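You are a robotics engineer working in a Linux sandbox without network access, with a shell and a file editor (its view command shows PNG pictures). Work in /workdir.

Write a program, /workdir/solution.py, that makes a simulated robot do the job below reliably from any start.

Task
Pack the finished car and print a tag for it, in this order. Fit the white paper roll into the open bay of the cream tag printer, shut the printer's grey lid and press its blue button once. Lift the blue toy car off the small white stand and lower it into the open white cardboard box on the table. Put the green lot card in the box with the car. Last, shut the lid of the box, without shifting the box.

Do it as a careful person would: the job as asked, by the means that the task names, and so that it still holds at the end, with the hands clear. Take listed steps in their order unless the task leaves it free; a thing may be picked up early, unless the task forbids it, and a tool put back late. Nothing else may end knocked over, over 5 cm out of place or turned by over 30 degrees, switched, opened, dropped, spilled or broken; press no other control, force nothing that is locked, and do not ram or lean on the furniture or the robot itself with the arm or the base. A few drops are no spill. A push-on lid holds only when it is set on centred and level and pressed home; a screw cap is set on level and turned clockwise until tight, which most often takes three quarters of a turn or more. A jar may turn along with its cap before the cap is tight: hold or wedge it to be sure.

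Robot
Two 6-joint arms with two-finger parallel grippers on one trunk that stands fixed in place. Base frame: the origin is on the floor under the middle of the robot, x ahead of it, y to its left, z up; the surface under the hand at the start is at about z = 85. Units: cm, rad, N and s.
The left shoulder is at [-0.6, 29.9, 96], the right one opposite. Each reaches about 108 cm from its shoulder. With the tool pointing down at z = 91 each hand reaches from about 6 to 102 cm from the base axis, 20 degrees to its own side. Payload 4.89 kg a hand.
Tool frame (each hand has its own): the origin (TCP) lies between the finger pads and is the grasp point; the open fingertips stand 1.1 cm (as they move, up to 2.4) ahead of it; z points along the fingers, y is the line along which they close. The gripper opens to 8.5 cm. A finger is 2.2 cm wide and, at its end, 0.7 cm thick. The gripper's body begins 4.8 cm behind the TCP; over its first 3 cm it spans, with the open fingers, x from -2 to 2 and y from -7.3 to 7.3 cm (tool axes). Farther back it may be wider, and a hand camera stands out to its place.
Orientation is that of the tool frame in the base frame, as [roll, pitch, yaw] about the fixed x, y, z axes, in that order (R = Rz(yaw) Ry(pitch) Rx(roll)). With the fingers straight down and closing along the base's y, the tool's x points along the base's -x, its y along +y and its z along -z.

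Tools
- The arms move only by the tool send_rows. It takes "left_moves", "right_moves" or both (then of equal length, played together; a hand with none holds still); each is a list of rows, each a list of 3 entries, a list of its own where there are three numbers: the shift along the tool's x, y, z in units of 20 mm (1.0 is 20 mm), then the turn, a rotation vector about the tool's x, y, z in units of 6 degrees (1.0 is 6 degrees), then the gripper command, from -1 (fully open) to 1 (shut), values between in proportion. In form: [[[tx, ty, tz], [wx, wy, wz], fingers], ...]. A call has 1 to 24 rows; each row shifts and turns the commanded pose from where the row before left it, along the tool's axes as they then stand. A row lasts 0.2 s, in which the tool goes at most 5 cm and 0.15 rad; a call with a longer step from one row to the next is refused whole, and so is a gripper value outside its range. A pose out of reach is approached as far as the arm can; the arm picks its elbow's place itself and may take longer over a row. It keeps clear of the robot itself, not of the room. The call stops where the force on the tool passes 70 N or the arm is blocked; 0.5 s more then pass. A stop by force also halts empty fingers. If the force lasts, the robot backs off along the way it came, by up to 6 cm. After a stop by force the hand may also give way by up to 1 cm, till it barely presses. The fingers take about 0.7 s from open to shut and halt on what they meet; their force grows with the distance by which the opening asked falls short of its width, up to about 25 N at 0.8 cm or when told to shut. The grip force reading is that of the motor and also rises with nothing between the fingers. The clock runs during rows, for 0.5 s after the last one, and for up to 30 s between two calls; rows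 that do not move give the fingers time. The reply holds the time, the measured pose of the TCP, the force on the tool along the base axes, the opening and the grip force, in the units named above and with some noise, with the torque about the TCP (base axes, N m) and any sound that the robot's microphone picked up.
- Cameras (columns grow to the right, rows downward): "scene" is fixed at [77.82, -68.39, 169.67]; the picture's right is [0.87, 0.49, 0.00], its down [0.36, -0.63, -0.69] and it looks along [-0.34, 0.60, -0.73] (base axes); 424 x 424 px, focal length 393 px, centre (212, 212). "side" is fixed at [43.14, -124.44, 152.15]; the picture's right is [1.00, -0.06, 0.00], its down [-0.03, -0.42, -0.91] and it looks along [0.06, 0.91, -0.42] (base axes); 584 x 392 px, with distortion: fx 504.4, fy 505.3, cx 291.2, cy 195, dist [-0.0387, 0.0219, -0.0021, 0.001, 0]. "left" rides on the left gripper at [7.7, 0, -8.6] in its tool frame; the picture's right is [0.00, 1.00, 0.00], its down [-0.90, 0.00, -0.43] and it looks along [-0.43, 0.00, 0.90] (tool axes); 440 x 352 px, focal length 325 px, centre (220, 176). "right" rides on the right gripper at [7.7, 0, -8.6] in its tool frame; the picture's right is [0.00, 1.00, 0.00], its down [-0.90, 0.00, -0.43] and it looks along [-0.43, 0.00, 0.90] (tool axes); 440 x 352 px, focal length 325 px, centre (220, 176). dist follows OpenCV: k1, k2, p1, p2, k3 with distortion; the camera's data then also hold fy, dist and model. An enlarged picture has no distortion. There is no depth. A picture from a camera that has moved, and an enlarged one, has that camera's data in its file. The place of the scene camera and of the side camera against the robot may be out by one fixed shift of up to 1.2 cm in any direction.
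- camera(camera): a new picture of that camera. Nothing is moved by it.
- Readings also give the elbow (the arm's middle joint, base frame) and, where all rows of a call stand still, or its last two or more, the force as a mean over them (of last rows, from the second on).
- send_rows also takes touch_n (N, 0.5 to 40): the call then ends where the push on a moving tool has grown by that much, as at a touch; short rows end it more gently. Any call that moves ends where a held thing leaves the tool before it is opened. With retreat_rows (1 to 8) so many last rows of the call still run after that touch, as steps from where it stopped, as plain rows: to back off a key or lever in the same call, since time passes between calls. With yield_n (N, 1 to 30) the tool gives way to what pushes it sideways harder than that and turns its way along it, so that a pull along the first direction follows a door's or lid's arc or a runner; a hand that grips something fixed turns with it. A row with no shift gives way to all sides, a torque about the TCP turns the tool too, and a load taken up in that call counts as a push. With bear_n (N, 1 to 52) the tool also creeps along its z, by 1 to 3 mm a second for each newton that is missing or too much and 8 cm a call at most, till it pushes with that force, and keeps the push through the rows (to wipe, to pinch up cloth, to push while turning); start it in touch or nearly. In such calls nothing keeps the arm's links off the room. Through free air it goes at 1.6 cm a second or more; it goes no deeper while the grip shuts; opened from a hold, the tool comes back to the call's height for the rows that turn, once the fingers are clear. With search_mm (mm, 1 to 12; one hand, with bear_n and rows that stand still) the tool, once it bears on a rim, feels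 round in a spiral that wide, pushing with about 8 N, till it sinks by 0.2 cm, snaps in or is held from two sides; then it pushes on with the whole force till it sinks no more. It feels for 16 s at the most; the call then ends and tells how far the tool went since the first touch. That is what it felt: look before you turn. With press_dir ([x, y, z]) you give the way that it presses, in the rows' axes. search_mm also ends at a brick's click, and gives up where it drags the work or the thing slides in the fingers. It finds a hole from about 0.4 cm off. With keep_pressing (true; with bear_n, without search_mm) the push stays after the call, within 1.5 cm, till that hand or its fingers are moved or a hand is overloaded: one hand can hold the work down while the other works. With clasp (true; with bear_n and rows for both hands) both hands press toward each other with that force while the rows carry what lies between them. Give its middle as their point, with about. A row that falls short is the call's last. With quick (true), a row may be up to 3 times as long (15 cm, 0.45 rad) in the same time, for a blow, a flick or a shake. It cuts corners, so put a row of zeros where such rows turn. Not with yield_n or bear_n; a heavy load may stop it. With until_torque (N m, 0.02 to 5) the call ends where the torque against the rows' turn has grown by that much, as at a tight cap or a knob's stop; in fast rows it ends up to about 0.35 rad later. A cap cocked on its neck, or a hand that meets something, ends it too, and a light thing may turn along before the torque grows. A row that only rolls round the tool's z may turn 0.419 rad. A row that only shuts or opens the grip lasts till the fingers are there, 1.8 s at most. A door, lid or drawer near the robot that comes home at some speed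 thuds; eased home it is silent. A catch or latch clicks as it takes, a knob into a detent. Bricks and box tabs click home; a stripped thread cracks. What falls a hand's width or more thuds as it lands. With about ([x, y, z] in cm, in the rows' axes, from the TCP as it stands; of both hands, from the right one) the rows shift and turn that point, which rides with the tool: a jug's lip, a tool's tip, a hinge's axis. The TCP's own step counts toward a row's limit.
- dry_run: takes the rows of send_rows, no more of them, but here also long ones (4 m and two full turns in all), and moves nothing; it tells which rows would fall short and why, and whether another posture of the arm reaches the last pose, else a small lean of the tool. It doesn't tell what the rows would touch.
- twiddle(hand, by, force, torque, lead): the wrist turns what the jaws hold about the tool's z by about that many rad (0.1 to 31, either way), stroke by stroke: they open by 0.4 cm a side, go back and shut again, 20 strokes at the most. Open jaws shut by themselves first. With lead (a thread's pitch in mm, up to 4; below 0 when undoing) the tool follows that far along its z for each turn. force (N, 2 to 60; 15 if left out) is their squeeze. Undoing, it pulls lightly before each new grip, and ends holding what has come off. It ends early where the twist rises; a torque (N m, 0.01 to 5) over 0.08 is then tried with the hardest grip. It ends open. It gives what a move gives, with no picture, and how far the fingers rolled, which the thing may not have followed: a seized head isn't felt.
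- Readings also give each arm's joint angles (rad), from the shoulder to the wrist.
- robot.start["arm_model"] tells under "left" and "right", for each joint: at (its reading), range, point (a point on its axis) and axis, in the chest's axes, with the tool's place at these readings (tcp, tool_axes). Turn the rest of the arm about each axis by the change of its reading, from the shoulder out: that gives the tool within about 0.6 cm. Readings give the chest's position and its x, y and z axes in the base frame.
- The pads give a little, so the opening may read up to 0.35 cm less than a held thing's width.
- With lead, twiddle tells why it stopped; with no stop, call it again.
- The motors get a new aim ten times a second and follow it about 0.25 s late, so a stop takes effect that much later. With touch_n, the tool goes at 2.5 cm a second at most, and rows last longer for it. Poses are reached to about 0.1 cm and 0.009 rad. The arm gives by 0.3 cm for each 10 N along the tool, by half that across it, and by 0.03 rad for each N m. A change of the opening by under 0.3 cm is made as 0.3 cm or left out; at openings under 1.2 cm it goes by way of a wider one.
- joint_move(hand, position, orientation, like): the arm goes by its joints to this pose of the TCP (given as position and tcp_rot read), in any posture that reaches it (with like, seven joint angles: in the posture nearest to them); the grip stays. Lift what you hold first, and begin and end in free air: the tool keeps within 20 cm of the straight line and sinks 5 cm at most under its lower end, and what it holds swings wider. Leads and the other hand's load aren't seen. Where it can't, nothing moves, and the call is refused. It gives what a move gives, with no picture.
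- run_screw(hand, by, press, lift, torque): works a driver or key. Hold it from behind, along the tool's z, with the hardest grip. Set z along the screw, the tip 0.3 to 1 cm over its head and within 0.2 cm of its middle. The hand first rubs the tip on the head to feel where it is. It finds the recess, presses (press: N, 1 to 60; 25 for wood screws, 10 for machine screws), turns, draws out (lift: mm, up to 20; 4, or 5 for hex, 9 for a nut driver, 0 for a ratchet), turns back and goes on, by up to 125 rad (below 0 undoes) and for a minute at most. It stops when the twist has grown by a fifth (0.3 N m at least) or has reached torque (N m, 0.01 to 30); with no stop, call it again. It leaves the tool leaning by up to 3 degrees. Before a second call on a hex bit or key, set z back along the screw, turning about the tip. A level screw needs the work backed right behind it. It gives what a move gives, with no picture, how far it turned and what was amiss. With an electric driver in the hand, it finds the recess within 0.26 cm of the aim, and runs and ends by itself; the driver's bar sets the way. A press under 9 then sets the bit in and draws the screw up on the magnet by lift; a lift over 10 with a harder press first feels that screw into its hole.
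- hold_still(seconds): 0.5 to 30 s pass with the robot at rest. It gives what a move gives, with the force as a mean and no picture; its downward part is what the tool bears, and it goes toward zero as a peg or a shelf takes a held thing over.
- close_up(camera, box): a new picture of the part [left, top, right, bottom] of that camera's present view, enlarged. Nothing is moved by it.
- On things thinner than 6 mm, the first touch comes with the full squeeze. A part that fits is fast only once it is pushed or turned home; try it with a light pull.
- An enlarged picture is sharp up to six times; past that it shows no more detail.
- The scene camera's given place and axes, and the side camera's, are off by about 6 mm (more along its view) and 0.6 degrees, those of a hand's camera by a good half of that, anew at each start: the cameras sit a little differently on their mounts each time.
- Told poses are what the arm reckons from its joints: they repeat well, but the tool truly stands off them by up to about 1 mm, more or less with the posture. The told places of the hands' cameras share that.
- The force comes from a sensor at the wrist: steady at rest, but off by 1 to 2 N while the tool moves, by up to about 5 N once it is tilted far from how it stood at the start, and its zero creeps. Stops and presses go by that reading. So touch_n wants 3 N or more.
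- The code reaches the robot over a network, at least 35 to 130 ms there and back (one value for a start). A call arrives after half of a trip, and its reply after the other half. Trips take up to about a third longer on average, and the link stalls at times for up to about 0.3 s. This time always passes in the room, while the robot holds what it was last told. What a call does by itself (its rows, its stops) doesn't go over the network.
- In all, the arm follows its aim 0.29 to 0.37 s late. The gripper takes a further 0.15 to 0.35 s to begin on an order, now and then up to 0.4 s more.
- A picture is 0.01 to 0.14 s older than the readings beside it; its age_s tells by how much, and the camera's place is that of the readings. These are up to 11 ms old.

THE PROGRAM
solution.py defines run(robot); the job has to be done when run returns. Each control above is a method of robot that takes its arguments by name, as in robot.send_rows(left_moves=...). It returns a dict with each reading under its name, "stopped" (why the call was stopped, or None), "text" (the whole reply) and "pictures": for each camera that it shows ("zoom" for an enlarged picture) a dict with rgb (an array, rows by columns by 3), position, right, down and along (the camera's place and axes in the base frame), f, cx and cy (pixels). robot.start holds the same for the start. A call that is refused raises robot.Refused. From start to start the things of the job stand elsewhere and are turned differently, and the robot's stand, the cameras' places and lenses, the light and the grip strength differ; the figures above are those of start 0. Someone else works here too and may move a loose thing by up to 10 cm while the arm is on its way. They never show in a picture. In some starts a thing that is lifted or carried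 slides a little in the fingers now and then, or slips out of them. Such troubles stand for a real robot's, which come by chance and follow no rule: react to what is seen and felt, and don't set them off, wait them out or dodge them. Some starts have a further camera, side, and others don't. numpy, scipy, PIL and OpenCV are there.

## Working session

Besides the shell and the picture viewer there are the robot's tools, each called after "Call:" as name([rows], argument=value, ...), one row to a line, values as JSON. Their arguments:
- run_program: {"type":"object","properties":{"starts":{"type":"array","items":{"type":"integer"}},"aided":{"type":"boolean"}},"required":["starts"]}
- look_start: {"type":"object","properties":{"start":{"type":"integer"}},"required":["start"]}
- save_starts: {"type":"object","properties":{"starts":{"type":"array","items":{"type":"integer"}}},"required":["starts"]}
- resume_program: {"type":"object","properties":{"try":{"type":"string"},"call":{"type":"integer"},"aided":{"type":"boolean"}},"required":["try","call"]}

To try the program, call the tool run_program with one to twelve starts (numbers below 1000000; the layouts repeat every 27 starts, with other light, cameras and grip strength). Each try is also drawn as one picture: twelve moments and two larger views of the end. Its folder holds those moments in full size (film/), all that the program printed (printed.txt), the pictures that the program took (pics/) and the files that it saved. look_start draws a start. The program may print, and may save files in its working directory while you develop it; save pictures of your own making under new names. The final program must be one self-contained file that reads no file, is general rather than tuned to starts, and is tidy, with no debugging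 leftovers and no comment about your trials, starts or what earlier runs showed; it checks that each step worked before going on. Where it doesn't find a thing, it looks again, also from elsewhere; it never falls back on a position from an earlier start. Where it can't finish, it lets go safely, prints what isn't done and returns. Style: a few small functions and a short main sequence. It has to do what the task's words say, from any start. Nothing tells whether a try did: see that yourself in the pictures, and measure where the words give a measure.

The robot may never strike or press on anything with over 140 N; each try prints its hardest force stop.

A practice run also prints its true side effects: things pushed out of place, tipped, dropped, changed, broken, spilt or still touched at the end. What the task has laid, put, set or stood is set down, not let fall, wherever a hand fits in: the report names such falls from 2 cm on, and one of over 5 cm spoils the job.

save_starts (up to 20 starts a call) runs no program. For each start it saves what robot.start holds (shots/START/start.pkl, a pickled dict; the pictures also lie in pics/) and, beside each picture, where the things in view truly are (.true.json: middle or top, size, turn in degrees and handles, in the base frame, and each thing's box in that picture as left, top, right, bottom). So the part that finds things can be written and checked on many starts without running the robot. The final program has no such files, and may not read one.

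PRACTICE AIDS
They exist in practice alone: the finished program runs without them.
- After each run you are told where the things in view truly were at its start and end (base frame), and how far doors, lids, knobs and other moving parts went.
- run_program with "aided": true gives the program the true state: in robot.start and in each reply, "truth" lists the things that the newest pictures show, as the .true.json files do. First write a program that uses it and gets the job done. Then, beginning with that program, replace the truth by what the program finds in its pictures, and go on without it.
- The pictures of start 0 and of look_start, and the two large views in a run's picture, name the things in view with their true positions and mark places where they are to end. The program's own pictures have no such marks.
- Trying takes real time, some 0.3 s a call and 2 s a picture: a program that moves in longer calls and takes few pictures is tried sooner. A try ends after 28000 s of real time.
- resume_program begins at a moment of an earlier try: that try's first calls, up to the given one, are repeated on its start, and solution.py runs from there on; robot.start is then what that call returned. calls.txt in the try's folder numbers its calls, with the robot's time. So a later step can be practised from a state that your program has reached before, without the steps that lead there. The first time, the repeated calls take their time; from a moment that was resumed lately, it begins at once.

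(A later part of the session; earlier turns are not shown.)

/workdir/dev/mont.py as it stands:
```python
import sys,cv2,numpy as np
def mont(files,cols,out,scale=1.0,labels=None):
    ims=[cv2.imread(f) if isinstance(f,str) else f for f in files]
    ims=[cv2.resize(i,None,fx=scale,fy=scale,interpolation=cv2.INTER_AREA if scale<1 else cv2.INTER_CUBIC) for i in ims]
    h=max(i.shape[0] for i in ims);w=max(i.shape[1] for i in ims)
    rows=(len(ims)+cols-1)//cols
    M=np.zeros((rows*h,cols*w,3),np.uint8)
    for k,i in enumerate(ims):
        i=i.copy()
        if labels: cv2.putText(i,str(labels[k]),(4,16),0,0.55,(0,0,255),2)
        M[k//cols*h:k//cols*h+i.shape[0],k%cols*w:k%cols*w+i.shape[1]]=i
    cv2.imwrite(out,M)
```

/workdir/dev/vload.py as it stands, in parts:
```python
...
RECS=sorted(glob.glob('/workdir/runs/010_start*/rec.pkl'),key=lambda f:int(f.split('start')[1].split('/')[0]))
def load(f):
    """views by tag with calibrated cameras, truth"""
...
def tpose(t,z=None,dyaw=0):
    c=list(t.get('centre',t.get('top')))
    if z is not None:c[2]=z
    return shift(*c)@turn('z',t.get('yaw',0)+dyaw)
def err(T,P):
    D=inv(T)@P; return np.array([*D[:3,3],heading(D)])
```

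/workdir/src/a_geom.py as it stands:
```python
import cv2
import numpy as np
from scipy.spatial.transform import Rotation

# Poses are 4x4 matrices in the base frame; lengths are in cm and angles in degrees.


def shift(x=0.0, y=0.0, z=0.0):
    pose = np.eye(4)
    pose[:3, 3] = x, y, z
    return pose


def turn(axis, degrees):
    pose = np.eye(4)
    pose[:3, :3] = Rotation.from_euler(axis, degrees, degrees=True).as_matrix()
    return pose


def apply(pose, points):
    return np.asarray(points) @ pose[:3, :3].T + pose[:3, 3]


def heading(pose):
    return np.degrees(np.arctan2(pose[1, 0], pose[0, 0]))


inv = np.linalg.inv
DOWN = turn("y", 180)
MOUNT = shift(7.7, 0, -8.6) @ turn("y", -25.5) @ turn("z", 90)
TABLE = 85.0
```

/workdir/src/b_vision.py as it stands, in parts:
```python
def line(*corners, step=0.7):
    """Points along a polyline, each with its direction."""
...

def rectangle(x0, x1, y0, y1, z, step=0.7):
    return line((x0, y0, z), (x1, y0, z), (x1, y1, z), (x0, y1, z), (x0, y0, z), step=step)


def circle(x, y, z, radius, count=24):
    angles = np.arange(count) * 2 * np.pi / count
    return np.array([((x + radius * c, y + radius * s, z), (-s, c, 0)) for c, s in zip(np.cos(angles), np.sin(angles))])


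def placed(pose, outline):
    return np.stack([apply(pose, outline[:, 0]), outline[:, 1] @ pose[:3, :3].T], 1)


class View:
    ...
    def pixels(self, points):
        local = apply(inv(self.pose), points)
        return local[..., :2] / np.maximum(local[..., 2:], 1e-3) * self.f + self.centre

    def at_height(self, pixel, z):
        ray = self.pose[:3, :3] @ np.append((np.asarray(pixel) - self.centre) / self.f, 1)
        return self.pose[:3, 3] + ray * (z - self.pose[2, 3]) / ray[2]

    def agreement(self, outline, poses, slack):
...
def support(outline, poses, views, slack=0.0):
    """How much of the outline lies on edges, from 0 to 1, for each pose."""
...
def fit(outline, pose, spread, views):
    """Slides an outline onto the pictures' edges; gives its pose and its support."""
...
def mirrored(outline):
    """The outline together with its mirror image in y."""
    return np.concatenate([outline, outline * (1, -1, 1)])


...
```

View /workdir/view/m1.png

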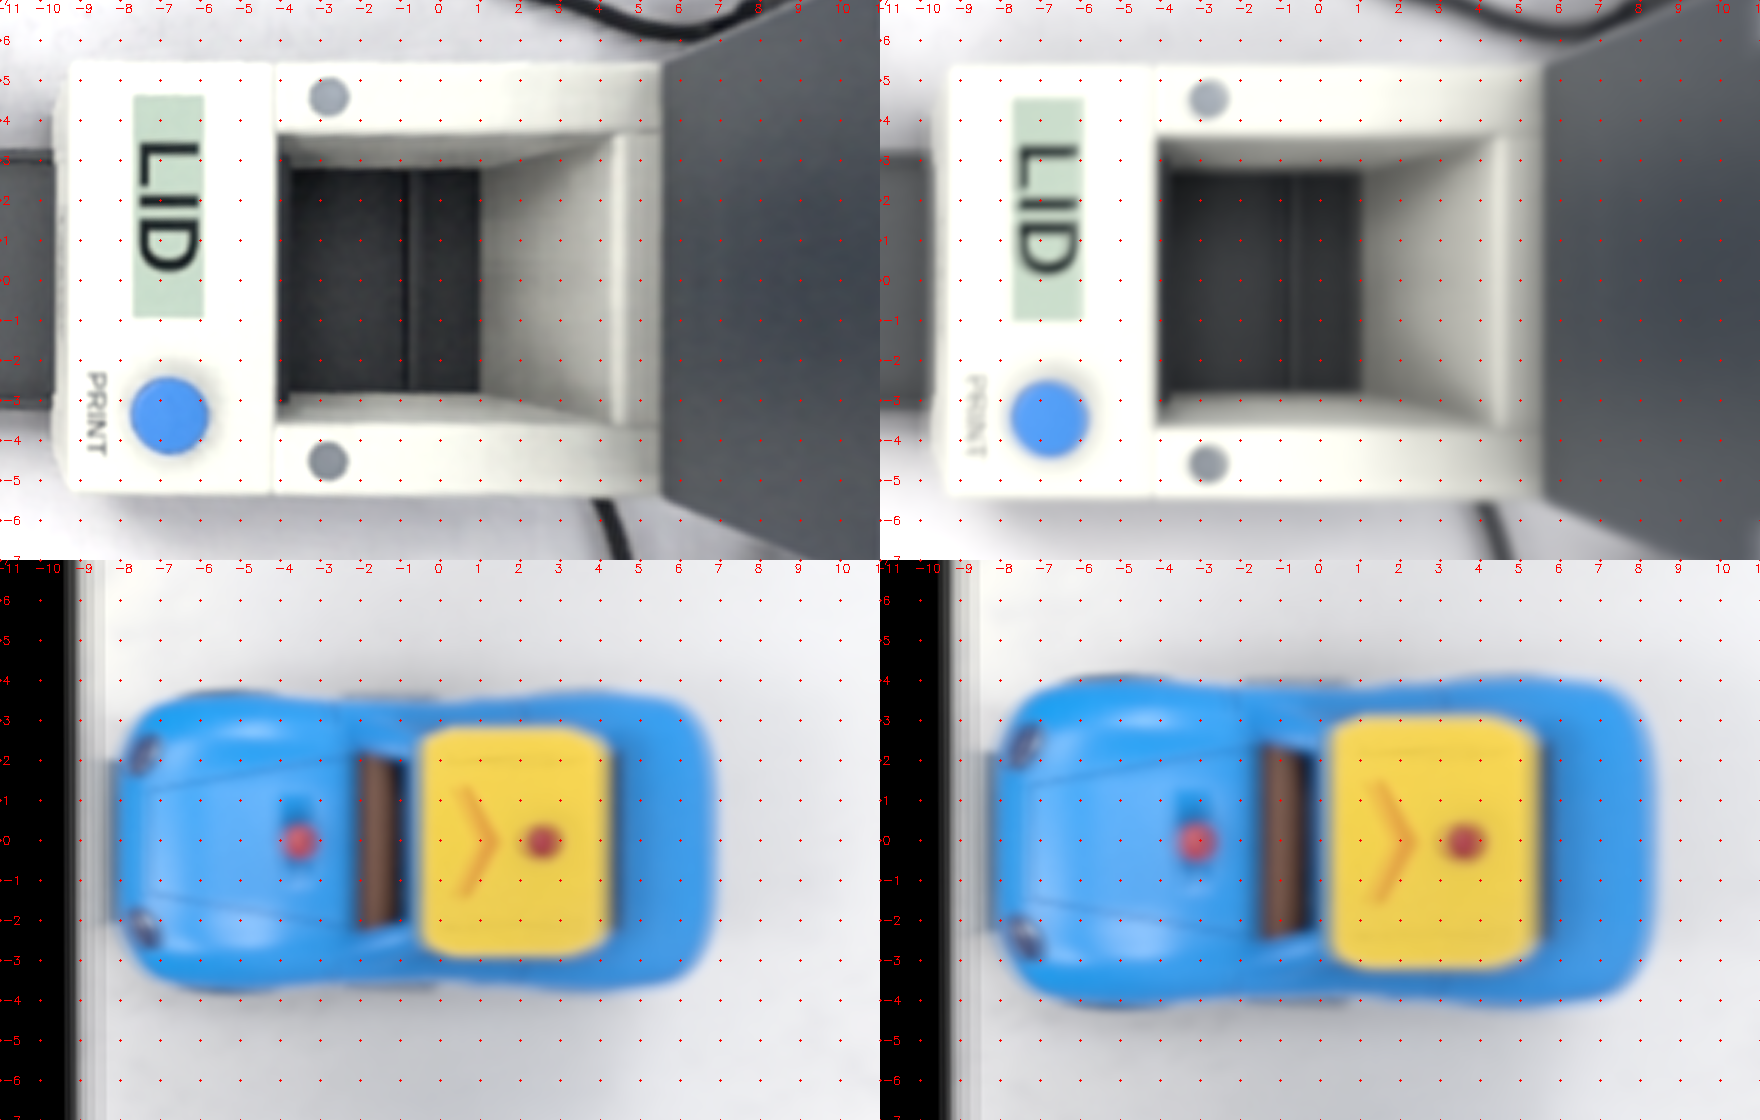

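```bash
cd /workdir && python3 - <<'E'
import re
s=open('src/b_vision.py').read()
s=s.replace('''def rectangle(x0, x1, y0, y1, z, step=0.7):
    return line((x0, y0, z), (x1, y0, z), (x1, y1, z), (x0, y1, z), (x0, y0, z), step=step)
''','''def rectangle(x0, x1, y0, y1, z, step=0.7, corner=0.0):
    """The four sides of a level rectangle, less its rounded corners."""
    return np.concatenate([line((x0 + corner, y, z), (x1 - corner, y, z), step=step) for y in (y0, y1)]
                          + [line((x, y0 + corner, z), (x, y1 - corner, z), step=step) for x in (x0, x1)])
''')
s=s.replace('''    def at_height(self, pixel, z):
        ray = self.pose[:3, :3] @ np.append((np.asarray(pixel) - self.centre) / self.f, 1)
        return self.pose[:3, 3] + ray * (z - self.pose[2, 3]) / ray[2]
''','''    def shows(self, colour, points):
        """For each point: 1 where the picture has that colour, 0 where it hasn't, nan outside the picture."""
        u, v = np.round(self.pixels(points)).astype(int).T
        inside = (u >= 0) & (v >= 0) & (u < self.rgb.shape[1]) & (v < self.rgb.shape[0])
        return np.where(inside, colour(*self.rgb[v * inside, u * inside].T), np.nan)
''')
open('src/b_vision.py','w').write(s)
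s=open('src/a_geom.py').read()
s=s.replace("import cv2\n","from collections import namedtuple\n\nimport cv2\n")
open('src/a_geom.py','w').write(s)
E
cat > src/c_things.py <<'E'


def blue(r, g, b):
    return (b > 1.5 * r + 0.03) & (b > 1.1 * g)


def yellow(r, g, b):
    return (g > 1.4 * b + 0.05) & (r > g) & (r < 1.5 * g)


def orange(r, g, b):
    return (r > 1.5 * g + 0.05) & (g > 1.1 * b)


def green(r, g, b):
    return (g > 1.07 * r) & (g > 1.05 * b) & (r > 0.3) & (r > 0.7 * g)


def pale(r, g, b):
    return np.min([r, g, b], 0) > np.maximum(0.2, 0.7 * np.max([r, g, b], 0))


def dark(r, g, b):
    return np.max([r, g, b], 0) < 0.45


def uprights(x, y, z0, z1):
    return mirrored(np.concatenate([line((end, y, z0), (end, y, z1), step=1.0) for end in (x, -x)]))


def box_lid(opening):
    """The lid's frame in the box's: y runs from the lid's front edge to its hinge."""
    return shift(0, 5.6, 8.7) @ turn("x", -opening)


BOX_BODY = np.concatenate([rectangle(-9.75, 9.75, -5.6, 5.6, 8.6), rectangle(-9.6, 9.6, -5.45, 5.45, 0.2, step=2.0)])
BOX_LID = np.concatenate([line((-9.75, 0, 0), (-9.75, -11.15, 0), (9.75, -11.15, 0), (9.75, 0, 0), step=1.0),
                          line((-9, -11, -1.9), (9, -11, -1.9), step=1.0)])

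# A shape's origin has its colour and lies at one of its heights; it looks the same after a turn by its period.
Shape = namedtuple("Shape", "name outline colour heights period step spread least")
ROLL = Shape("roll", np.concatenate([circle(0, 0, 0, 2.9, 36), circle(0, 0, 0, 0.95, 16)]),
             dark, (91.0,), 0, 0.5, (0.4, 0.4, 0.1, 0, 0, 0), 0.45)
PRINTER = Shape("printer", np.concatenate([
    circle(0, 0, 0, 0.97, 16), circle(4.05, -1.1, -0.5, 0.5, 8), circle(4.05, 8.0, -0.5, 0.5, 8),
    rectangle(-0.85, 0.95, 2.45, 8.0, -0.5, step=0.5), line((9, -0.15, -0.5), (2.75, -0.15, -0.5), (2.75, 7.05, -0.5), (9, 7.05, -0.5)),
    line((12, -1.95, -0.5), (-2.4, -1.95, -0.5), (-2.4, 8.85, -0.5), (12, 8.85, -0.5), step=1.0)]),
    blue, (93.9,), 360, 0.5, (0.4, 0.4, 0.1, 0, 0, 3), 0.3)
CAR = Shape("car", np.concatenate([
    rectangle(-2.42, 2.42, -2.88, 2.88, 0, step=0.25, corner=1.0), circle(0.6, 0, 0.3, 0.45, 8),
    rectangle(-9.9, 6.3, -4.05, 4.05, -3.0, step=0.5, corner=2.0)]),
    yellow, (94.2, 91.4), 360, 0.7, (0.5, 0.5, 0.3, 0, 0, 4), 0.35)
CARD = Shape("card", rectangle(-6.35, 6.35, -3.8, 3.8, 0, step=0.5),
             green, (85.1, 87.3, 89.5, 91.7, 93.9), 180, 1.0, (0.7, 0.7, 1.0, 3, 5, 4), 0.35)
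BOX = Shape("box", np.concatenate([BOX_BODY, placed(box_lid(100), BOX_LID)]),
            pale, (TABLE,), 360, 1.5, (0.8, 0.8, 0, 0, 0, 4), 0.3)
DRIVER = Shape("screwdriver", circle(0, 0, 0, 1.7, 24), orange, (105.0,), 0, 0.5, (0.4, 0.4, 0, 0, 0, 0), 0.2)


def find(shape, views, near=(62, 0), within=75):
    """The pose at which the pictures show the shape best, with its support; None if they don't show it."""
    span = np.arange(-within, within, shape.step)
    spots = np.stack(np.meshgrid(near[0] + span, near[1] + span, shape.heights), -1).reshape(-1, 3)
    spots = spots[np.hypot(*(spots[:, :2] - near[:2]).T) < within]
    votes = np.array([view.shows(shape.colour, spots) for view in views])
    spots = spots[np.nansum(votes - 0.45, 0) > 0]
    if not len(spots):
        return None, 0
    turns = np.array([turn("z", yaw) for yaw in range(0, max(shape.period, 1), 9)])
    poses = np.repeat(turns[None], len(spots), 0).astype(np.float32)
    poses[..., :3, 3] = spots[:, None]
    poses = poses.reshape(-1, 4, 4)
    scores = support(shape.outline[::2], poses, views, 0.5 * shape.step)
    found = []
    for _ in range(5):
        pose = poses[np.argmax(scores)].astype(float)
        found.append(fit(shape.outline, pose, shape.spread, views))
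        scores[(np.linalg.norm(poses[:, :3, 3] - pose[:3, 3], axis=1) < 2) & (poses[:, :3, 0] @ pose[:3, 0] > 0.95)] = -1
    return max(found, key=lambda result: result[1])
E
cat > dev/t3.py <<'E'
from vload import *
import time
def truths(T):
    return dict(roll=shift(*T['tag roll']['centre'][:2],91),printer=shift(*T['print button']['centre'][:2],93.9),
      car=tpose(T['toy car'],94.2,90)@shift(1.87),card=tpose(T['lot card']),box=tpose(T['toy box'],85),screwdriver=shift(*T['cordless screwdriver']['centre'][:2],105))
plan=[(ROLL,'survey',[1,3]),(ROLL,'roll',[0]),(PRINTER,'survey',[2]),(PRINTER,'printer',[0]),(CAR,'survey',[0,1]),(CAR,'car',[0]),(CARD,'survey',[2,3]),(CARD,'card',[0,1]),(BOX,'survey',[1,3]),(BOX,'box',[0]),(BOX,'watch',[0]),(DRIVER,'survey',[2,3])]
if len(sys.argv)>1: plan=[p for p in plan if p[0].name in sys.argv[1:]]
D=[load(f) for f in RECS]
for sh,tag,idx in plan:
    R=[];t=time.time()
    for V,T in D:
        P=truths(T)[sh.name]
        p,q=find(sh,[V[tag][i] for i in idx]) if tag=='survey' else find(sh,[V[tag][i] for i in idx],P[:2,3],13)
        e=err(P,p) if p is not None else np.full(4,99.)
        if sh.period==180: e[3]=(e[3]+90)%180-90
        R.append([*e,q])
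    R=np.array(R); print(sh.name,tag,'t %.2f'%((time.time()-t)/len(D)),'med',np.median(R,0),'std',R.std(0),'max',abs(R).max(0)[:4],'minq %.2f'%R[:,4].min())
    if abs(R[:,:3]).max()>1.2: print(R.T)
E
python3 dev/t3.py
```

```text
roll survey t 0.13 med [ 0.17 -0.05 -0.05  0.    0.79] std [0.18 0.13 0.27 0.   0.09] max [0.35 0.21 0.53 0.  ] minq 0.62
roll roll t 0.05 med [ 0.02 -0.06 -0.05  0.    0.82] std [0.14 0.12 0.09 0.   0.03] max [0.26 0.28 0.25 0.  ] minq 0.76
printer survey t 0.12 med [-0.02 -0.18  0.19 -0.24  0.72] std [0.18 0.18 0.09 0.22 0.04] max [0.41 0.31 0.24 0.59] minq 0.63
printer printer t 0.11 med [ 0.01 -0.06  0.08 -0.16  0.77] std [0.09 0.06 0.05 0.21 0.02] max [0.24 0.18 0.13 0.45] minq 0.72
car survey t 0.20 med [-0.23 -0.    0.01 -0.16  0.6 ] std [0.2  0.23 0.32 0.36 0.1 ] max [0.59 0.49 0.65 1.03] minq 0.50
car car t 0.10 med [-0.13 -0.03  0.62  0.05  0.67] std [0.14 0.08 0.28 0.58 0.03] max [0.38 0.19 0.77 1.23] minq 0.61
card survey t 0.21 med [ 0.    0.15  0.11 -0.26  0.82] std [ 3.41 11.66  1.31  0.5   0.05] max [12.37 42.31  4.46  1.82] minq 0.68
[[ -0.11  -0.17   0.05   0.03   0.05 -12.37  -0.2    0.19   0.12  -0.02  -0.34   0.04]
 [  0.2    0.01   0.31   0.26  -0.09  42.31   0.29   0.04  -0.32   0.06   0.4    0.09]
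 [  0.29   0.1    0.32   0.34   0.13  -4.46  -0.11  -0.08   0.33   0.77   0.1    0.07]
 [ -0.12  -0.63  -0.02  -0.68  -0.38  -1.82  -0.32  -0.11  -0.71  -0.21   0.07   0.05]
 [  0.85   0.79   0.84   0.68   0.85   0.73   0.84   0.72   0.83   0.76   0.81   0.82]]
card card t 0.16 med [ 0.01  0.04  0.08 -0.25  0.84] std [0.1  0.08 0.11 0.18 0.05] max [0.19 0.15 0.24 0.42] minq 0.75
box survey t 0.99 med [ 0.03 -0.02  0.   -0.21  0.54] std [16.04  8.59  0.   58.78  0.04] max [ 33.71  22.52   0.   160.33] minq 0.44
[[-12.33  -0.05  23.48 -33.71  26.13  25.16   0.09  -0.14  -0.03  -0.34   0.16   0.1 ]
 [-22.52  -0.02   3.27 -15.57   4.54 -16.99   0.08  -0.07  -0.01  -0.05   0.02   0.37]
 [  0.     0.    -0.    -0.    -0.     0.     0.    -0.     0.     0.     0.    -0.  ]
 [-89.6    0.26 100.21  -2.88 160.33  -1.07  -0.47  -0.93  -0.25  -0.18   0.44   1.07]
 [  0.44   0.57   0.44   0.51   0.54   0.54   0.57   0.53   0.55   0.52   0.55   0.55]]
box box t 0.16 med [ 0.05 -0.01  0.   -0.05  0.5 ] std [0.18 0.22 0.   0.46 0.08] max [0.4  0.41 0.   0.73] minq 0.40
box watch t 0.15 med [-0.16  0.13  0.   -0.32  0.58] std [ 0.7   4.12  0.   49.56  0.1 ] max [  2.56  14.95   0.   179.51] minq 0.39
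[[   0.     -2.56   -0.18   -0.15   -0.21    0.1    -0.2    -0.29   -0.33   -0.02    0.18    0.09]
 [   0.3    14.95   -0.23    0.18    0.16   -0.12    0.09   -0.07   -0.18   -0.17    0.44    0.18]
 [   0.      0.     -0.     -0.      0.      0.     -0.      0.      0.     -0.     -0.      0.  ]
 [  -0.35 -179.51   -0.45   -0.32    0.71   -0.31   -0.55   -0.32   -0.83   -0.2    -0.16    0.66]
 [   0.75    0.39    0.49    0.55    0.52    0.54    0.75    0.64    0.61    0.56    0.69    0.64]]
screwdriver survey t 0.08 med [0.36 0.36 0.   0.   0.49] std [0.21 0.16 0.   0.   0.09] max [0.69 0.5  0.   0.  ] minq 0.41
```

```bash
cd /workdir && cat > dev/t2.py <<'E'
from vload import *
g=np.array([(x,y,8.6) for x in np.linspace(-8,8,7) for y in np.linspace(-4.5,4.5,5)])
ims=[]
for f in RECS:
    V,T=load(f); P=tpose(T['toy box'],85); row=[]
    for v in (V['survey'][1],V['box'][0],V['watch'][0]):
        u,w=np.round(v.pixels(apply(P,g))).astype(int).T; ok=(u>=0)&(u<440)&(w>=0)&(w<352); c=v.rgb[w[ok],u[ok]]
        row+=[*np.percentile(c[:,2]/c[:,0],[5,50,95]),np.percentile(c[:,1],5)]
    print(np.array(row))
    v=V['survey'][1]; r,gg,b=v.rgb.transpose(2,0,1)
    m=pale(r,gg,b)&(b<0.97*r)
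    im=(np.clip(v.rgb*.85,0,1)*255).astype(np.uint8)[...,::-1].copy(); im[m]=im[m]*[.5,.5,1]; ims.append(im)
mont(ims,4,'view/m1.png')
E
python3 dev/t2.py
```

```text
[0.96 0.97 0.98 0.44 0.91 0.92 0.93 0.37 0.9  0.91 0.92 0.32]
[0.92 0.93 0.95 0.44 0.9  0.93 0.94 0.28 0.93 0.98 0.99 0.45]
[0.93 0.95 0.99 0.4  0.91 0.93 0.95 0.32 0.93 0.95 0.96 0.47]
[0.92 0.92 0.93 0.47 0.9  0.92 0.93 0.39 0.91 0.93 0.95 0.35]
[0.91 0.93 0.96 0.48 0.92 0.92 0.95 0.31 0.91 0.92 0.94 0.38]
[0.94 0.96 0.98 0.42 0.93 0.94 0.96 0.35 0.98 0.99 1.   0.39]
[0.92 0.93 0.96 0.4  0.89 0.91 0.92 0.38 0.89 0.92 0.93 0.31]
[0.89 0.91 0.93 0.36 0.89 0.91 0.93 0.35 0.88 0.91 0.94 0.39]
[0.93 0.94 0.97 0.41 0.92 0.94 0.96 0.38 0.92 0.94 0.96 0.42]
[0.91 0.93 0.94 0.38 0.91 0.92 0.94 0.35 0.93 0.95 0.97 0.39]
[0.91 0.92 0.94 0.41 0.92 0.93 0.95 0.35 0.9  0.91 0.93 0.4 ]
[0.92 0.93 0.94 0.42 0.91 0.93 0.94 0.38 0.93 0.95 0.96 0.42]
```

View /workdir/view/m1.png

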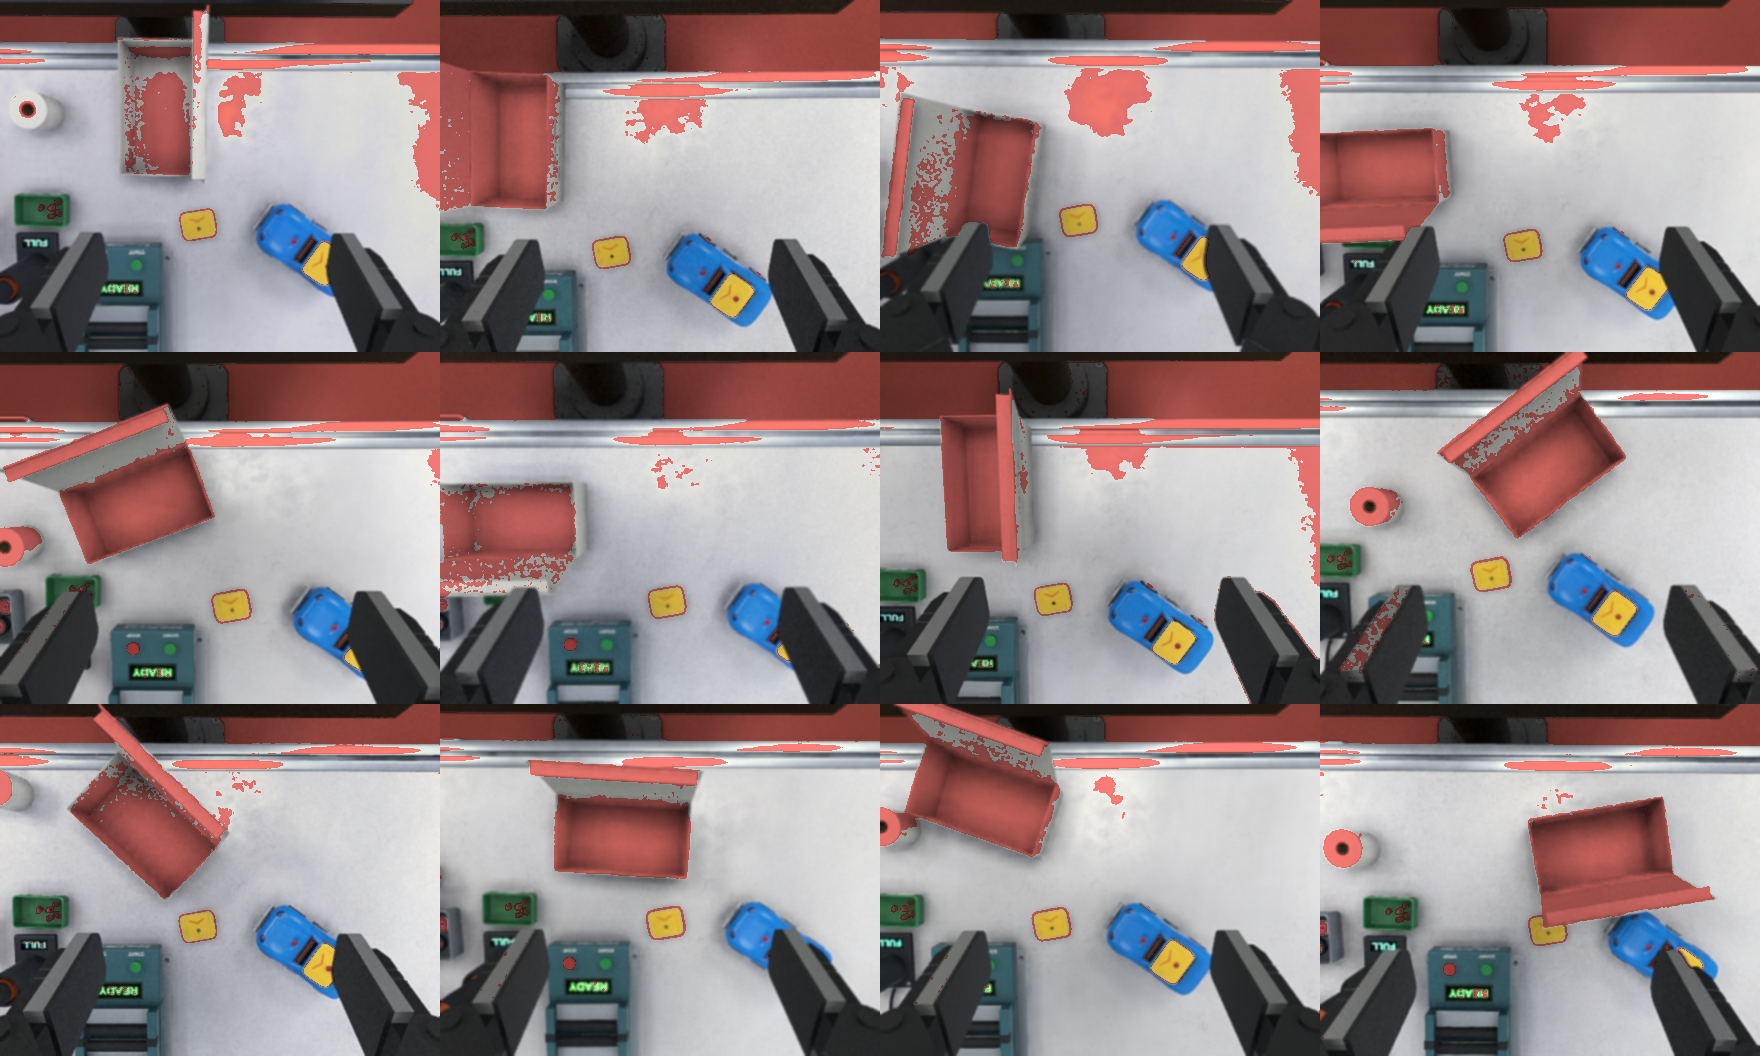

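```bash
cd /workdir && python3 - <<'E'
s=open('src/b_vision.py').read()
s=s.replace('''        u, v = np.round(self.pixels(points)).astype(int).T
''','''        u, v = np.moveaxis(np.round(self.pixels(points)).astype(int), -1, 0)
''').replace("colour(*self.rgb[v * inside, u * inside].T), np.nan)","colour(*np.moveaxis(self.rgb, -1, 0))[v * inside, u * inside], np.nan)")
open('src/b_vision.py','w').write(s)
E
cat > src/c_things.py <<'E'


def blue(r, g, b):
    return (b > 1.5 * r + 0.03) & (b > 1.1 * g)


def yellow(r, g, b):
    return (g > 1.4 * b + 0.05) & (r > g) & (r < 1.5 * g)


def orange(r, g, b):
    return (r > 1.5 * g + 0.05) & (g > 1.1 * b)


def green(r, g, b):
    return (g > 1.07 * r) & (g > 1.05 * b) & (r > 0.3) & (r > 0.7 * g)


def cardboard(r, g, b):
    return (g > 0.2) & (g < 0.88) & (b > 0.84 * r) & (b < 1.01 * r) & (abs(g - r) < 0.06 * r)


def dark(r, g, b):
    return (r < 0.45) & (g < 0.45) & (b < 0.45)


def grid(xs, ys, zs):
    return np.stack(np.meshgrid(xs, ys, zs), -1).reshape(-1, 3).astype(float)


BOX_BODY = np.concatenate([rectangle(-9.75, 9.75, -11.2, 0, -0.1), rectangle(-9.6, 9.6, -11.05, -0.15, -8.5, step=2.0)])
BOX_LID = np.concatenate([line((-9.75, 0, 0), (-9.75, -11.15, 0), (9.75, -11.15, 0), (9.75, 0, 0), step=1.0),
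                          line((-9, -11, -1.9), (9, -11, -1.9), step=1.0)])

# A shape's origin and patch have its colour, and the origin lies at one of its heights.
# It looks the same after a turn by its period. The box's origin is on its hinge and the printer's on its button.
Shape = namedtuple("Shape", "name outline colour patch heights period step spread least")
ROLL = Shape("roll", np.concatenate([circle(0, 0, 0, 2.9, 36), circle(0, 0, 0, 0.95, 16)]),
             dark, grid(0, 0, 0), (91.0,), 0, 0.5, (0.4, 0.4, 0.1, 0, 0, 0), 0.45)
PRINTER = Shape("printer", np.concatenate([
    circle(0, 0, 0, 0.97, 16), circle(4.05, -1.1, -0.5, 0.5, 8), circle(4.05, 8.0, -0.5, 0.5, 8),
    rectangle(-0.85, 0.95, 2.45, 8.0, -0.5, step=0.5), line((9, -0.15, -0.5), (2.75, -0.15, -0.5), (2.75, 7.05, -0.5), (9, 7.05, -0.5)),
    line((12, -1.95, -0.5), (-2.4, -1.95, -0.5), (-2.4, 8.85, -0.5), (12, 8.85, -0.5), step=1.0)]),
    blue, grid(0, 0, 0), (93.9,), 360, 0.5, (0.4, 0.4, 0.1, 0, 0, 3), 0.3)
CAR = Shape("car", np.concatenate([
    rectangle(-2.42, 2.42, -2.88, 2.88, 0, step=0.25, corner=1.0), circle(0.6, 0, 0.3, 0.45, 8),
    rectangle(-9.9, 6.3, -4.05, 4.05, -3.0, step=0.5, corner=2.0)]),
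    yellow, grid((-1.5, 0, 1.5), (-1.8, 1.8), 0), (94.2, 91.4), 360, 0.7, (0.5, 0.5, 0.3, 0, 0, 4), 0.35)
CARD = Shape("card", rectangle(-6.35, 6.35, -3.8, 3.8, 0, step=0.5),
             green, grid((-5, -2, 2, 5), (-2.6, 0, 2.6), 0), (85.1, 87.3, 89.5, 91.7, 93.9), 180, 1.0, (0.7, 0.7, 1.0, 3, 5, 4), 0.35)
BOX = Shape("box", np.concatenate([BOX_BODY, placed(turn("x", -100), BOX_LID)]),
            cardboard, np.vstack([grid((-8, -3, 3, 8), (-9.7, -1.5), -1), grid((-8, 8), -5.6, -1), grid((-8, 0, 8), 0.8, 4)]),
            (93.7,), 360, 1.5, (0.8, 0.8, 0, 0, 0, 4), 0.3)
DRIVER = Shape("screwdriver", circle(0, 0, 0, 1.7, 24), orange, grid(0, 0, 0), (105.0,), 0, 0.5, (0.4, 0.4, 0, 0, 0, 0), 0.2)


def share(colour, points, views):
    """Of the points along the last axis but one, the share that the pictures show in that colour."""
    votes = np.concatenate([view.shows(colour, points) for view in views], -1)
    return np.nansum(votes, -1) / np.maximum(np.isfinite(votes).sum(-1), 0.7 * points.shape[-2])


def tint(shape, poses, views):
    return share(shape.colour, shape.patch @ poses[:, :3, :3].transpose(0, 2, 1) + poses[:, None, :3, 3], views)


def find(shape, views, near=(62, 0), within=75):
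    """The pose at which the pictures show the shape best, with its support; None if they don't show it."""
    span = np.arange(-within, within, shape.step)
    spots = grid(near[0] + span, near[1] + span, shape.heights)
    spots = spots[(np.hypot(*(spots[:, :2] - near[:2]).T) < within) & (share(shape.colour, spots[:, None], views) > 0.4)]
    poses = np.array([turn("z", yaw) for yaw in range(0, max(shape.period, 1), 9)], np.float32)[None].repeat(len(spots), 0)
    poses[..., :3, 3] = spots[:, None]
    poses = poses.reshape(-1, 4, 4)
    tints = tint(shape, poses, views)
    poses, tints = poses[tints > 0.4], tints[tints > 0.4]
    if not len(poses):
        return None, 0
    scores = tints ** 2 * support(shape.outline[::2], poses, views, 0.5 * shape.step)
    found = []
    for _ in range(6):
        start = poses[np.argmax(scores)].astype(float)
        pose, quality = fit(shape.outline, start, shape.spread, views)
        found.append((pose, quality * min(1, 0.2 + tint(shape, pose[None], views)[0])))
        scores[(np.linalg.norm(poses[:, :3, 3] - start[:3, 3], axis=1) < 2) & (poses[:, :3, 0] @ start[:3, 0] > 0.95)] = -1
    return max(found, key=lambda result: result[1])
E
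sed -i "s/box=tpose(T\['toy box'\],85)/box=tpose(T['toy box'],93.7)@shift(0,5.6,0)/" dev/t3.py; python3 dev/t3.py
```

```text
roll survey t 0.17 med [ 0.17 -0.05 -0.05  0.    0.79] std [0.18 0.13 0.27 0.   0.09] max [0.35 0.21 0.53 0.  ] minq 0.62
roll roll t 0.07 med [ 0.02 -0.06 -0.05  0.    0.82] std [0.14 0.12 0.09 0.   0.03] max [0.26 0.28 0.25 0.  ] minq 0.76
printer survey t 0.15 med [-0.02 -0.18  0.19 -0.24  0.72] std [0.18 0.18 0.09 0.22 0.04] max [0.41 0.31 0.24 0.59] minq 0.63
printer printer t 0.13 med [ 0.01 -0.06  0.08 -0.16  0.77] std [0.09 0.06 0.05 0.21 0.02] max [0.24 0.18 0.13 0.45] minq 0.72
car survey t 0.27 med [-0.23 -0.    0.01 -0.14  0.6 ] std [0.2  0.23 0.31 0.36 0.14] max [0.59 0.49 0.65 1.03] minq 0.37
car car t 0.13 med [-0.13 -0.03  0.62  0.05  0.67] std [0.14 0.08 0.28 0.58 0.03] max [0.38 0.19 0.77 1.23] minq 0.61
card survey t 0.25 med [ 0.02  0.07  0.14 -0.16  0.82] std [0.15 0.19 0.19 0.27 0.08] max [0.34 0.4  0.63 0.71] minq 0.59
card card t 0.21 med [ 0.01  0.04  0.08 -0.25  0.83] std [0.1  0.08 0.11 0.18 0.05] max [0.19 0.15 0.24 0.42] minq 0.74
box survey t 0.36 med [ 0.02  0.01 -0.   -0.22  0.49] std [0.18 0.26 0.   0.68 0.08] max [0.33 0.75 0.   1.67] minq 0.33
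box box t 0.20 med [ 0.04 -0.01 -0.   -0.05  0.5 ] std [0.16 0.22 0.   0.46 0.08] max [0.34 0.41 0.   0.73] minq 0.40
box watch t 0.19 med [-0.07  0.02 -0.   -0.31  0.58] std [0.15 0.2  0.   0.44 0.1 ] max [0.28 0.44 0.   0.84] minq 0.43
screwdriver survey t 0.11 med [0.36 0.36 0.   0.   0.49] std [0.21 0.16 0.   0.   0.09] max [0.69 0.5  0.   0.  ] minq 0.41
```

```bash
cd /workdir && ls shots/0 shots/0/pics | head -30 && cat dev/summ.py && cat > dev/layouts.py <<'E'
import json,glob
def layout(s):
    T={}
    for f in glob.glob(f'/workdir/shots/{s}/**/*.true.json',recursive=True):
        j=json.load(open(f)); j=j if isinstance(j,list) else j['things']
        for t in j: T[t['name']]=t
    return T
if __name__=='__main__':
    for s in range(27):
        T=layout(s); g=lambda n:T.get(n,{}).get('centre',[0,0])[:2]
        print(s,'roll',g('tag roll'),'box',g('toy box'),T['toy box']['yaw'],'car',g('toy car'),'card',g('lot card'),'drv',g('cordless screwdriver'))
E
python3 dev/layouts.py
```

```text
shots/0:
pics
start.pkl

shots/0/pics:
000_left.json
000_left.png
000_left.true.json
000_right.json
000_right.png
000_right.true.json
000_scene.json
000_scene.png
000_scene.true.json
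000_side.json
000_side.png
000_side.true.json
import json,glob,pickle,sys
for s in range(40):
    T={}
    for f in glob.glob(f'shots/{s}/pics/*.true.json'):
        for t in json.load(open(f))['things']: T[t['name']]=t
    st=pickle.load(open(f'shots/{s}/start.pkl','rb'))
    g=lambda n:T[n]['centre'][:2] if n in T else None
    print(s,'S' if 'side' in st['pictures'] else '-','roll',g('tag roll'),'box',g('toy box'),T['toy box']['yaw'],T['box lid']['now'],'btn',g('print button'),'car',g('toy car'),T.get('toy car',{}).get('yaw'),'card',g('lot card'), st['pictures']['left']['f'])
0 roll [44.0, -15.0] box [36.6, 1.7] -81.0 car [58.7, 34.2] card [39.0, -37.0] drv [63.5, -11.5]
1 roll [36.9, -9.1] box [37.0, 11.1] -1.0 car [58.7, 34.2] card [38.9, -37.0] drv [63.5, -11.5]
2 roll [45.8, -23.6] box [41.8, -1.9] 177.0 car [63.7, 29.2] card [44.0, -42.0] drv [68.5, -16.5]
3 roll [47.9, -18.2] box [38.6, 8.6] -14.0 car [58.7, 39.2] card [38.9, -32.0] drv [63.5, -6.5]
4 roll [46.9, -21.1] box [48.0, 3.7] 171.0 car [58.7, 34.2] card [39.0, -37.0] drv [63.5, -11.5]
5 roll [49.1, -25.5] box [46.9, -5.5] -87.0 car [63.7, 34.2] card [43.9, -37.0] drv [68.5, -11.5]
6 roll [50.1, -13.1] box [43.6, 7.7] 110.0 car [63.7, 39.2] card [44.0, -32.0] drv [0, 0]
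7 roll [40.2, -6.4] box [44.4, 10.7] 92.0 car [58.7, 34.2] card [39.0, -37.0] drv [63.5, -11.5]
8 roll [38.3, -10.6] box [34.4, 14.5] -89.0 car [58.7, 34.2] card [38.9, -37.0] drv [63.5, -11.5]
9 roll [49.7, -21.3] box [46.2, -1.7] -89.0 car [63.7, 39.2] card [43.9, -32.0] drv [68.5, -6.5]
10 roll [41.0, -30.2] box [41.4, 2.6] 1.0 car [63.7, 29.2] card [43.9, -42.0] drv [68.5, -16.5]
11 roll [42.8, -9.8] box [39.7, 12.4] 125.0 car [58.7, 34.2] card [39.0, -37.0] drv [63.5, -11.5]
12 roll [46.4, -25.5] box [43.0, 2.2] -65.0 car [63.7, 29.2] card [44.0, -42.0] drv [68.5, -16.5]
13 roll [44.2, -6.0] box [38.5, 21.0] 127.0 car [58.7, 29.2] card [39.0, -42.0] drv [63.5, -16.5]
14 roll [43.4, -4.2] box [36.5, 18.6] -94.0 car [58.7, 39.2] card [39.0, -32.0] drv [63.5, -6.5]
15 roll [47.4, -8.5] box [46.4, 22.1] -89.0 car [63.7, 39.2] card [43.9, -32.0] drv [68.5, -6.5]
16 roll [45.6, -26.8] box [38.9, 12.9] -117.0 car [58.7, 34.2] card [38.9, -37.0] drv [63.5, -11.5]
17 roll [48.0, -8.7] box [43.7, 9.8] -6.0 car [63.7, 34.2] card [44.0, -37.0] drv [68.5, -11.5]
18 roll [38.7, -23.2] box [43.5, 4.1] 106.0 car [63.7, 34.2] card [43.9, -37.0] drv [68.5, -11.5]
19 roll [33.5, -13.9] box [39.7, 9.0] 46.0 car [58.7, 34.2] card [38.9, -37.0] drv [63.5, -11.5]
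20 roll [47.7, -19.6] box [41.3, 14.9] 87.0 car [58.7, 39.2] card [39.0, -32.0] drv [63.5, -6.5]
21 roll [44.6, -15.9] box [39.5, 12.5] 115.0 car [58.7, 29.2] card [39.0, -42.0] drv [63.5, -16.5]
22 roll [35.9, -18.5] box [38.1, 2.2] 10.0 car [58.7, 29.2] card [39.0, -42.0] drv [63.5, -16.5]
23 roll [37.8, -28.0] box [41.7, 10.5] -95.0 car [58.7, 34.2] card [38.9, -37.0] drv [63.5, -11.5]
24 roll [39.4, -13.5] box [35.5, 2.8] 71.0 car [58.7, 29.2] card [39.0, -42.0] drv [63.5, -16.5]
25 roll [42.5, -9.9] box [42.0, 28.8] -80.0 car [58.7, 39.2] card [38.9, -32.0] drv [63.5, -6.5]
26 roll [35.3, -22.8] box [35.9, -3.3] 111.0 car [58.7, 34.2] card [39.0, -37.0] drv [63.5, -11.5]
```

```bash
cd /workdir && python3 - <<'E'
import pickle
d=pickle.load(open('shots/0/start.pkl','rb'))
print(d.keys())
for h in('left','right'):
    m=d['arm_model'][h]; print(h, {k:v for k,v in m.items() if k!='joints'})
    for j in m.get('joints',[]): print(j)
for s in range(0,40,3):
    d=pickle.load(open(f'shots/{s}/start.pkl','rb')); print(s,d['left_position'],d['left_tcp_rot'],d['right_position'],d['right_tcp_rot'],list(d['pictures']))
E
cat runs/006_start0/calls.txt | head -20
```

```text
dict_keys(['stopped', 'text', 't', 'left_position', 'left_tcp_rot', 'left_contact_force', 'left_torque', 'left_gripper_width', 'left_grip_force', 'left_joint angles', 'left_elbow', 'right_position', 'right_tcp_rot', 'right_contact_force', 'right_torque', 'right_gripper_width', 'right_grip_force', 'right_joint angles', 'right_elbow', 'chest position', 'chest axes', 'pictures', 'arm_model'])
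left {'at': [0.49707, -0.0857, 0.0, 1.30341, 1.21859, 1.57149, 0.49672], 'range': [[-2.96706, 2.96706], [-1.65806, 1.95477], [0.0, 0.0], [0.03491, 2.86234], [-1.15192, 4.76475], [-2.96706, 2.96706], [-3.05433, 3.05433]], 'point': [[6.0, 42.0, 0.0], [-0.58, 29.87, 0.0], [-0.58, 29.87, 0.0], [2.47, 43.12, 42.34], [34.8, 25.58, 55.9], [28.74, 14.42, 55.9], [37.54, 9.65, 45.92]], 'axis': [[0.0, 0.0, -1.0], [0.4768, 0.879, 0.0], [0.0, 0.0, 0.0], [0.4768, 0.879, 0.0], [-0.4768, -0.879, 0.0], [0.879, -0.4768, 0.0011], [-0.0013, -0.0001, 1.0]], 'slides': [False, False, False, False, False, False, False], 'tcp': [37.56, 9.65, 31.71], 'tool_axes': [[-1.0, 0.0003, -0.0013], [0.0003, 1.0, 0.0001], [0.0013, 0.0001, -1.0]]}
right {'at': [-0.03875, -0.16773, 0.0, 1.47655, 1.30865, 1.57045, -0.0391], 'range': [[-2.96706, 2.96706], [-1.65806, 1.95477], [0.0, 0.0], [0.03491, 2.86234], [-1.15192, 4.76475], [-2.96706, 2.96706], [-3.05433, 3.05433]], 'point': [[6.0, -42.0, 0.0], [6.54, -28.21, 0.0], [6.54, -28.21, 0.0], [-1.06, -41.03, 41.9], [36.77, -42.49, 52.06], [37.27, -29.8, 52.06], [47.26, -30.19, 42.05]], 'axis': [[0.0, 0.0, 1.0], [0.0388, 0.9992, 0.0], [0.0, 0.0, 0.0], [0.0388, 0.9992, 0.0], [-0.0388, -0.9992, 0.0], [-0.9992, 0.0388, 0.0003], [-0.0003, 0.0004, -1.0]], 'slides': [False, False, False, False, False, False, False], 'tcp': [47.25, -30.18, 27.85], 'tool_axes': [[-1.0, -0.0003, 0.0003], [-0.0003, 1.0, 0.0004], [-0.0003, 0.0004, -1.0]]}
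0 [37.54, 9.66, 127.7] [-3.142, 0.002, 3.141] [47.27, -30.18, 123.85] [-3.141, 0.0, 3.141] ['scene', 'right', 'left', 'side']
3 [44.82, 15.45, 123.66] [-3.14, -0.002, -3.142] [43.5, -18.85, 125.94] [-3.141, 0.0, -3.141] ['scene', 'right', 'left', 'side']
6 [37.15, 11.27, 124.94] [-3.141, 0.0, -3.141] [34.59, -17.66, 128.52] [3.14, 0.002, -3.142] ['scene', 'right', 'left', 'side']
9 [38.27, 6.33, 122.08] [3.14, -0.002, -3.141] [48.65, -27.87, 124.47] [3.141, -0.001, 3.14] ['scene', 'right', 'left', 'side']
12 [46.91, 6.75, 119.31] [-3.142, 0.002, -3.141] [45.52, -32.62, 120.63] [3.14, 0.0, 3.14] ['scene', 'right', 'left', 'side']
15 [44.73, 15.7, 120.43] [-3.142, 0.0, 3.142] [45.22, -14.26, 122.09] [-3.142, 0.0, -3.141] ['scene', 'right', 'left', 'side']
18 [37.16, 10.84, 126.75] [3.142, 0.0, 3.138] [40.29, -24.97, 127.0] [-3.141, 0.0, 3.142] ['scene', 'right', 'left', 'side']
21 [38.2, 6.84, 123.02] [3.14, -0.002, -3.138] [45.5, -32.64, 125.26] [3.141, -0.002, 3.142] ['scene', 'right', 'left', 'side']
24 [47.15, 5.13, 115.75] [-3.142, 0.0, 3.141] [42.11, -36.98, 121.34] [-3.141, 0.0, 3.142] ['scene', 'right', 'left', 'side']
27 [45.34, 13.95, 123.68] [-3.141, 0.0, 3.141] [52.01, -41.72, 118.2] [-3.141, 0.0, 3.141] ['scene', 'right', 'left', 'side']
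30 [51.84, 21.37, 121.83] [3.141, 0.0, -3.141] [46.63, -31.08, 121.86] [3.141, 0.0, 3.141] ['scene', 'right', 'left', 'side']
33 [51.92, 21.24, 118.52] [-3.142, -0.002, -3.141] [41.96, -22.08, 125.96] [-3.142, 0.0, -3.14] ['scene', 'right', 'left', 'side']
36 [53.33, 17.28, 119.09] [3.141, 0.0, -3.141] [50.66, -36.52, 124.98] [-3.141, 0.0, 3.141] ['scene', 'right', 'left', 'side']
39 [38.46, 5.22, 125.96] [3.142, 0.002, -3.141] [42.72, -36.31, 125.37] [3.141, 0.002, 3.14] ['scene', 'right', 'left', 'side']
1 2.9 s send_rows
2 6.0 s send_rows
3 6.0 s camera
4 8.1 s send_rows
5 10.0 s send_rows
6 11.4 s send_rows
7 11.5 s camera
8 13.5 s send_rows
9 13.5 s camera
10 16.2 s send_rows
11 16.3 s camera
12 18.4 s send_rows
13 18.4 s camera
14 18.5 s camera
15 18.5 s close_up
16 20.4 s send_rows
17 21.9 s send_rows
18 23.1 s send_rows
19 23.2 s camera
20 26.4 s send_rows
```

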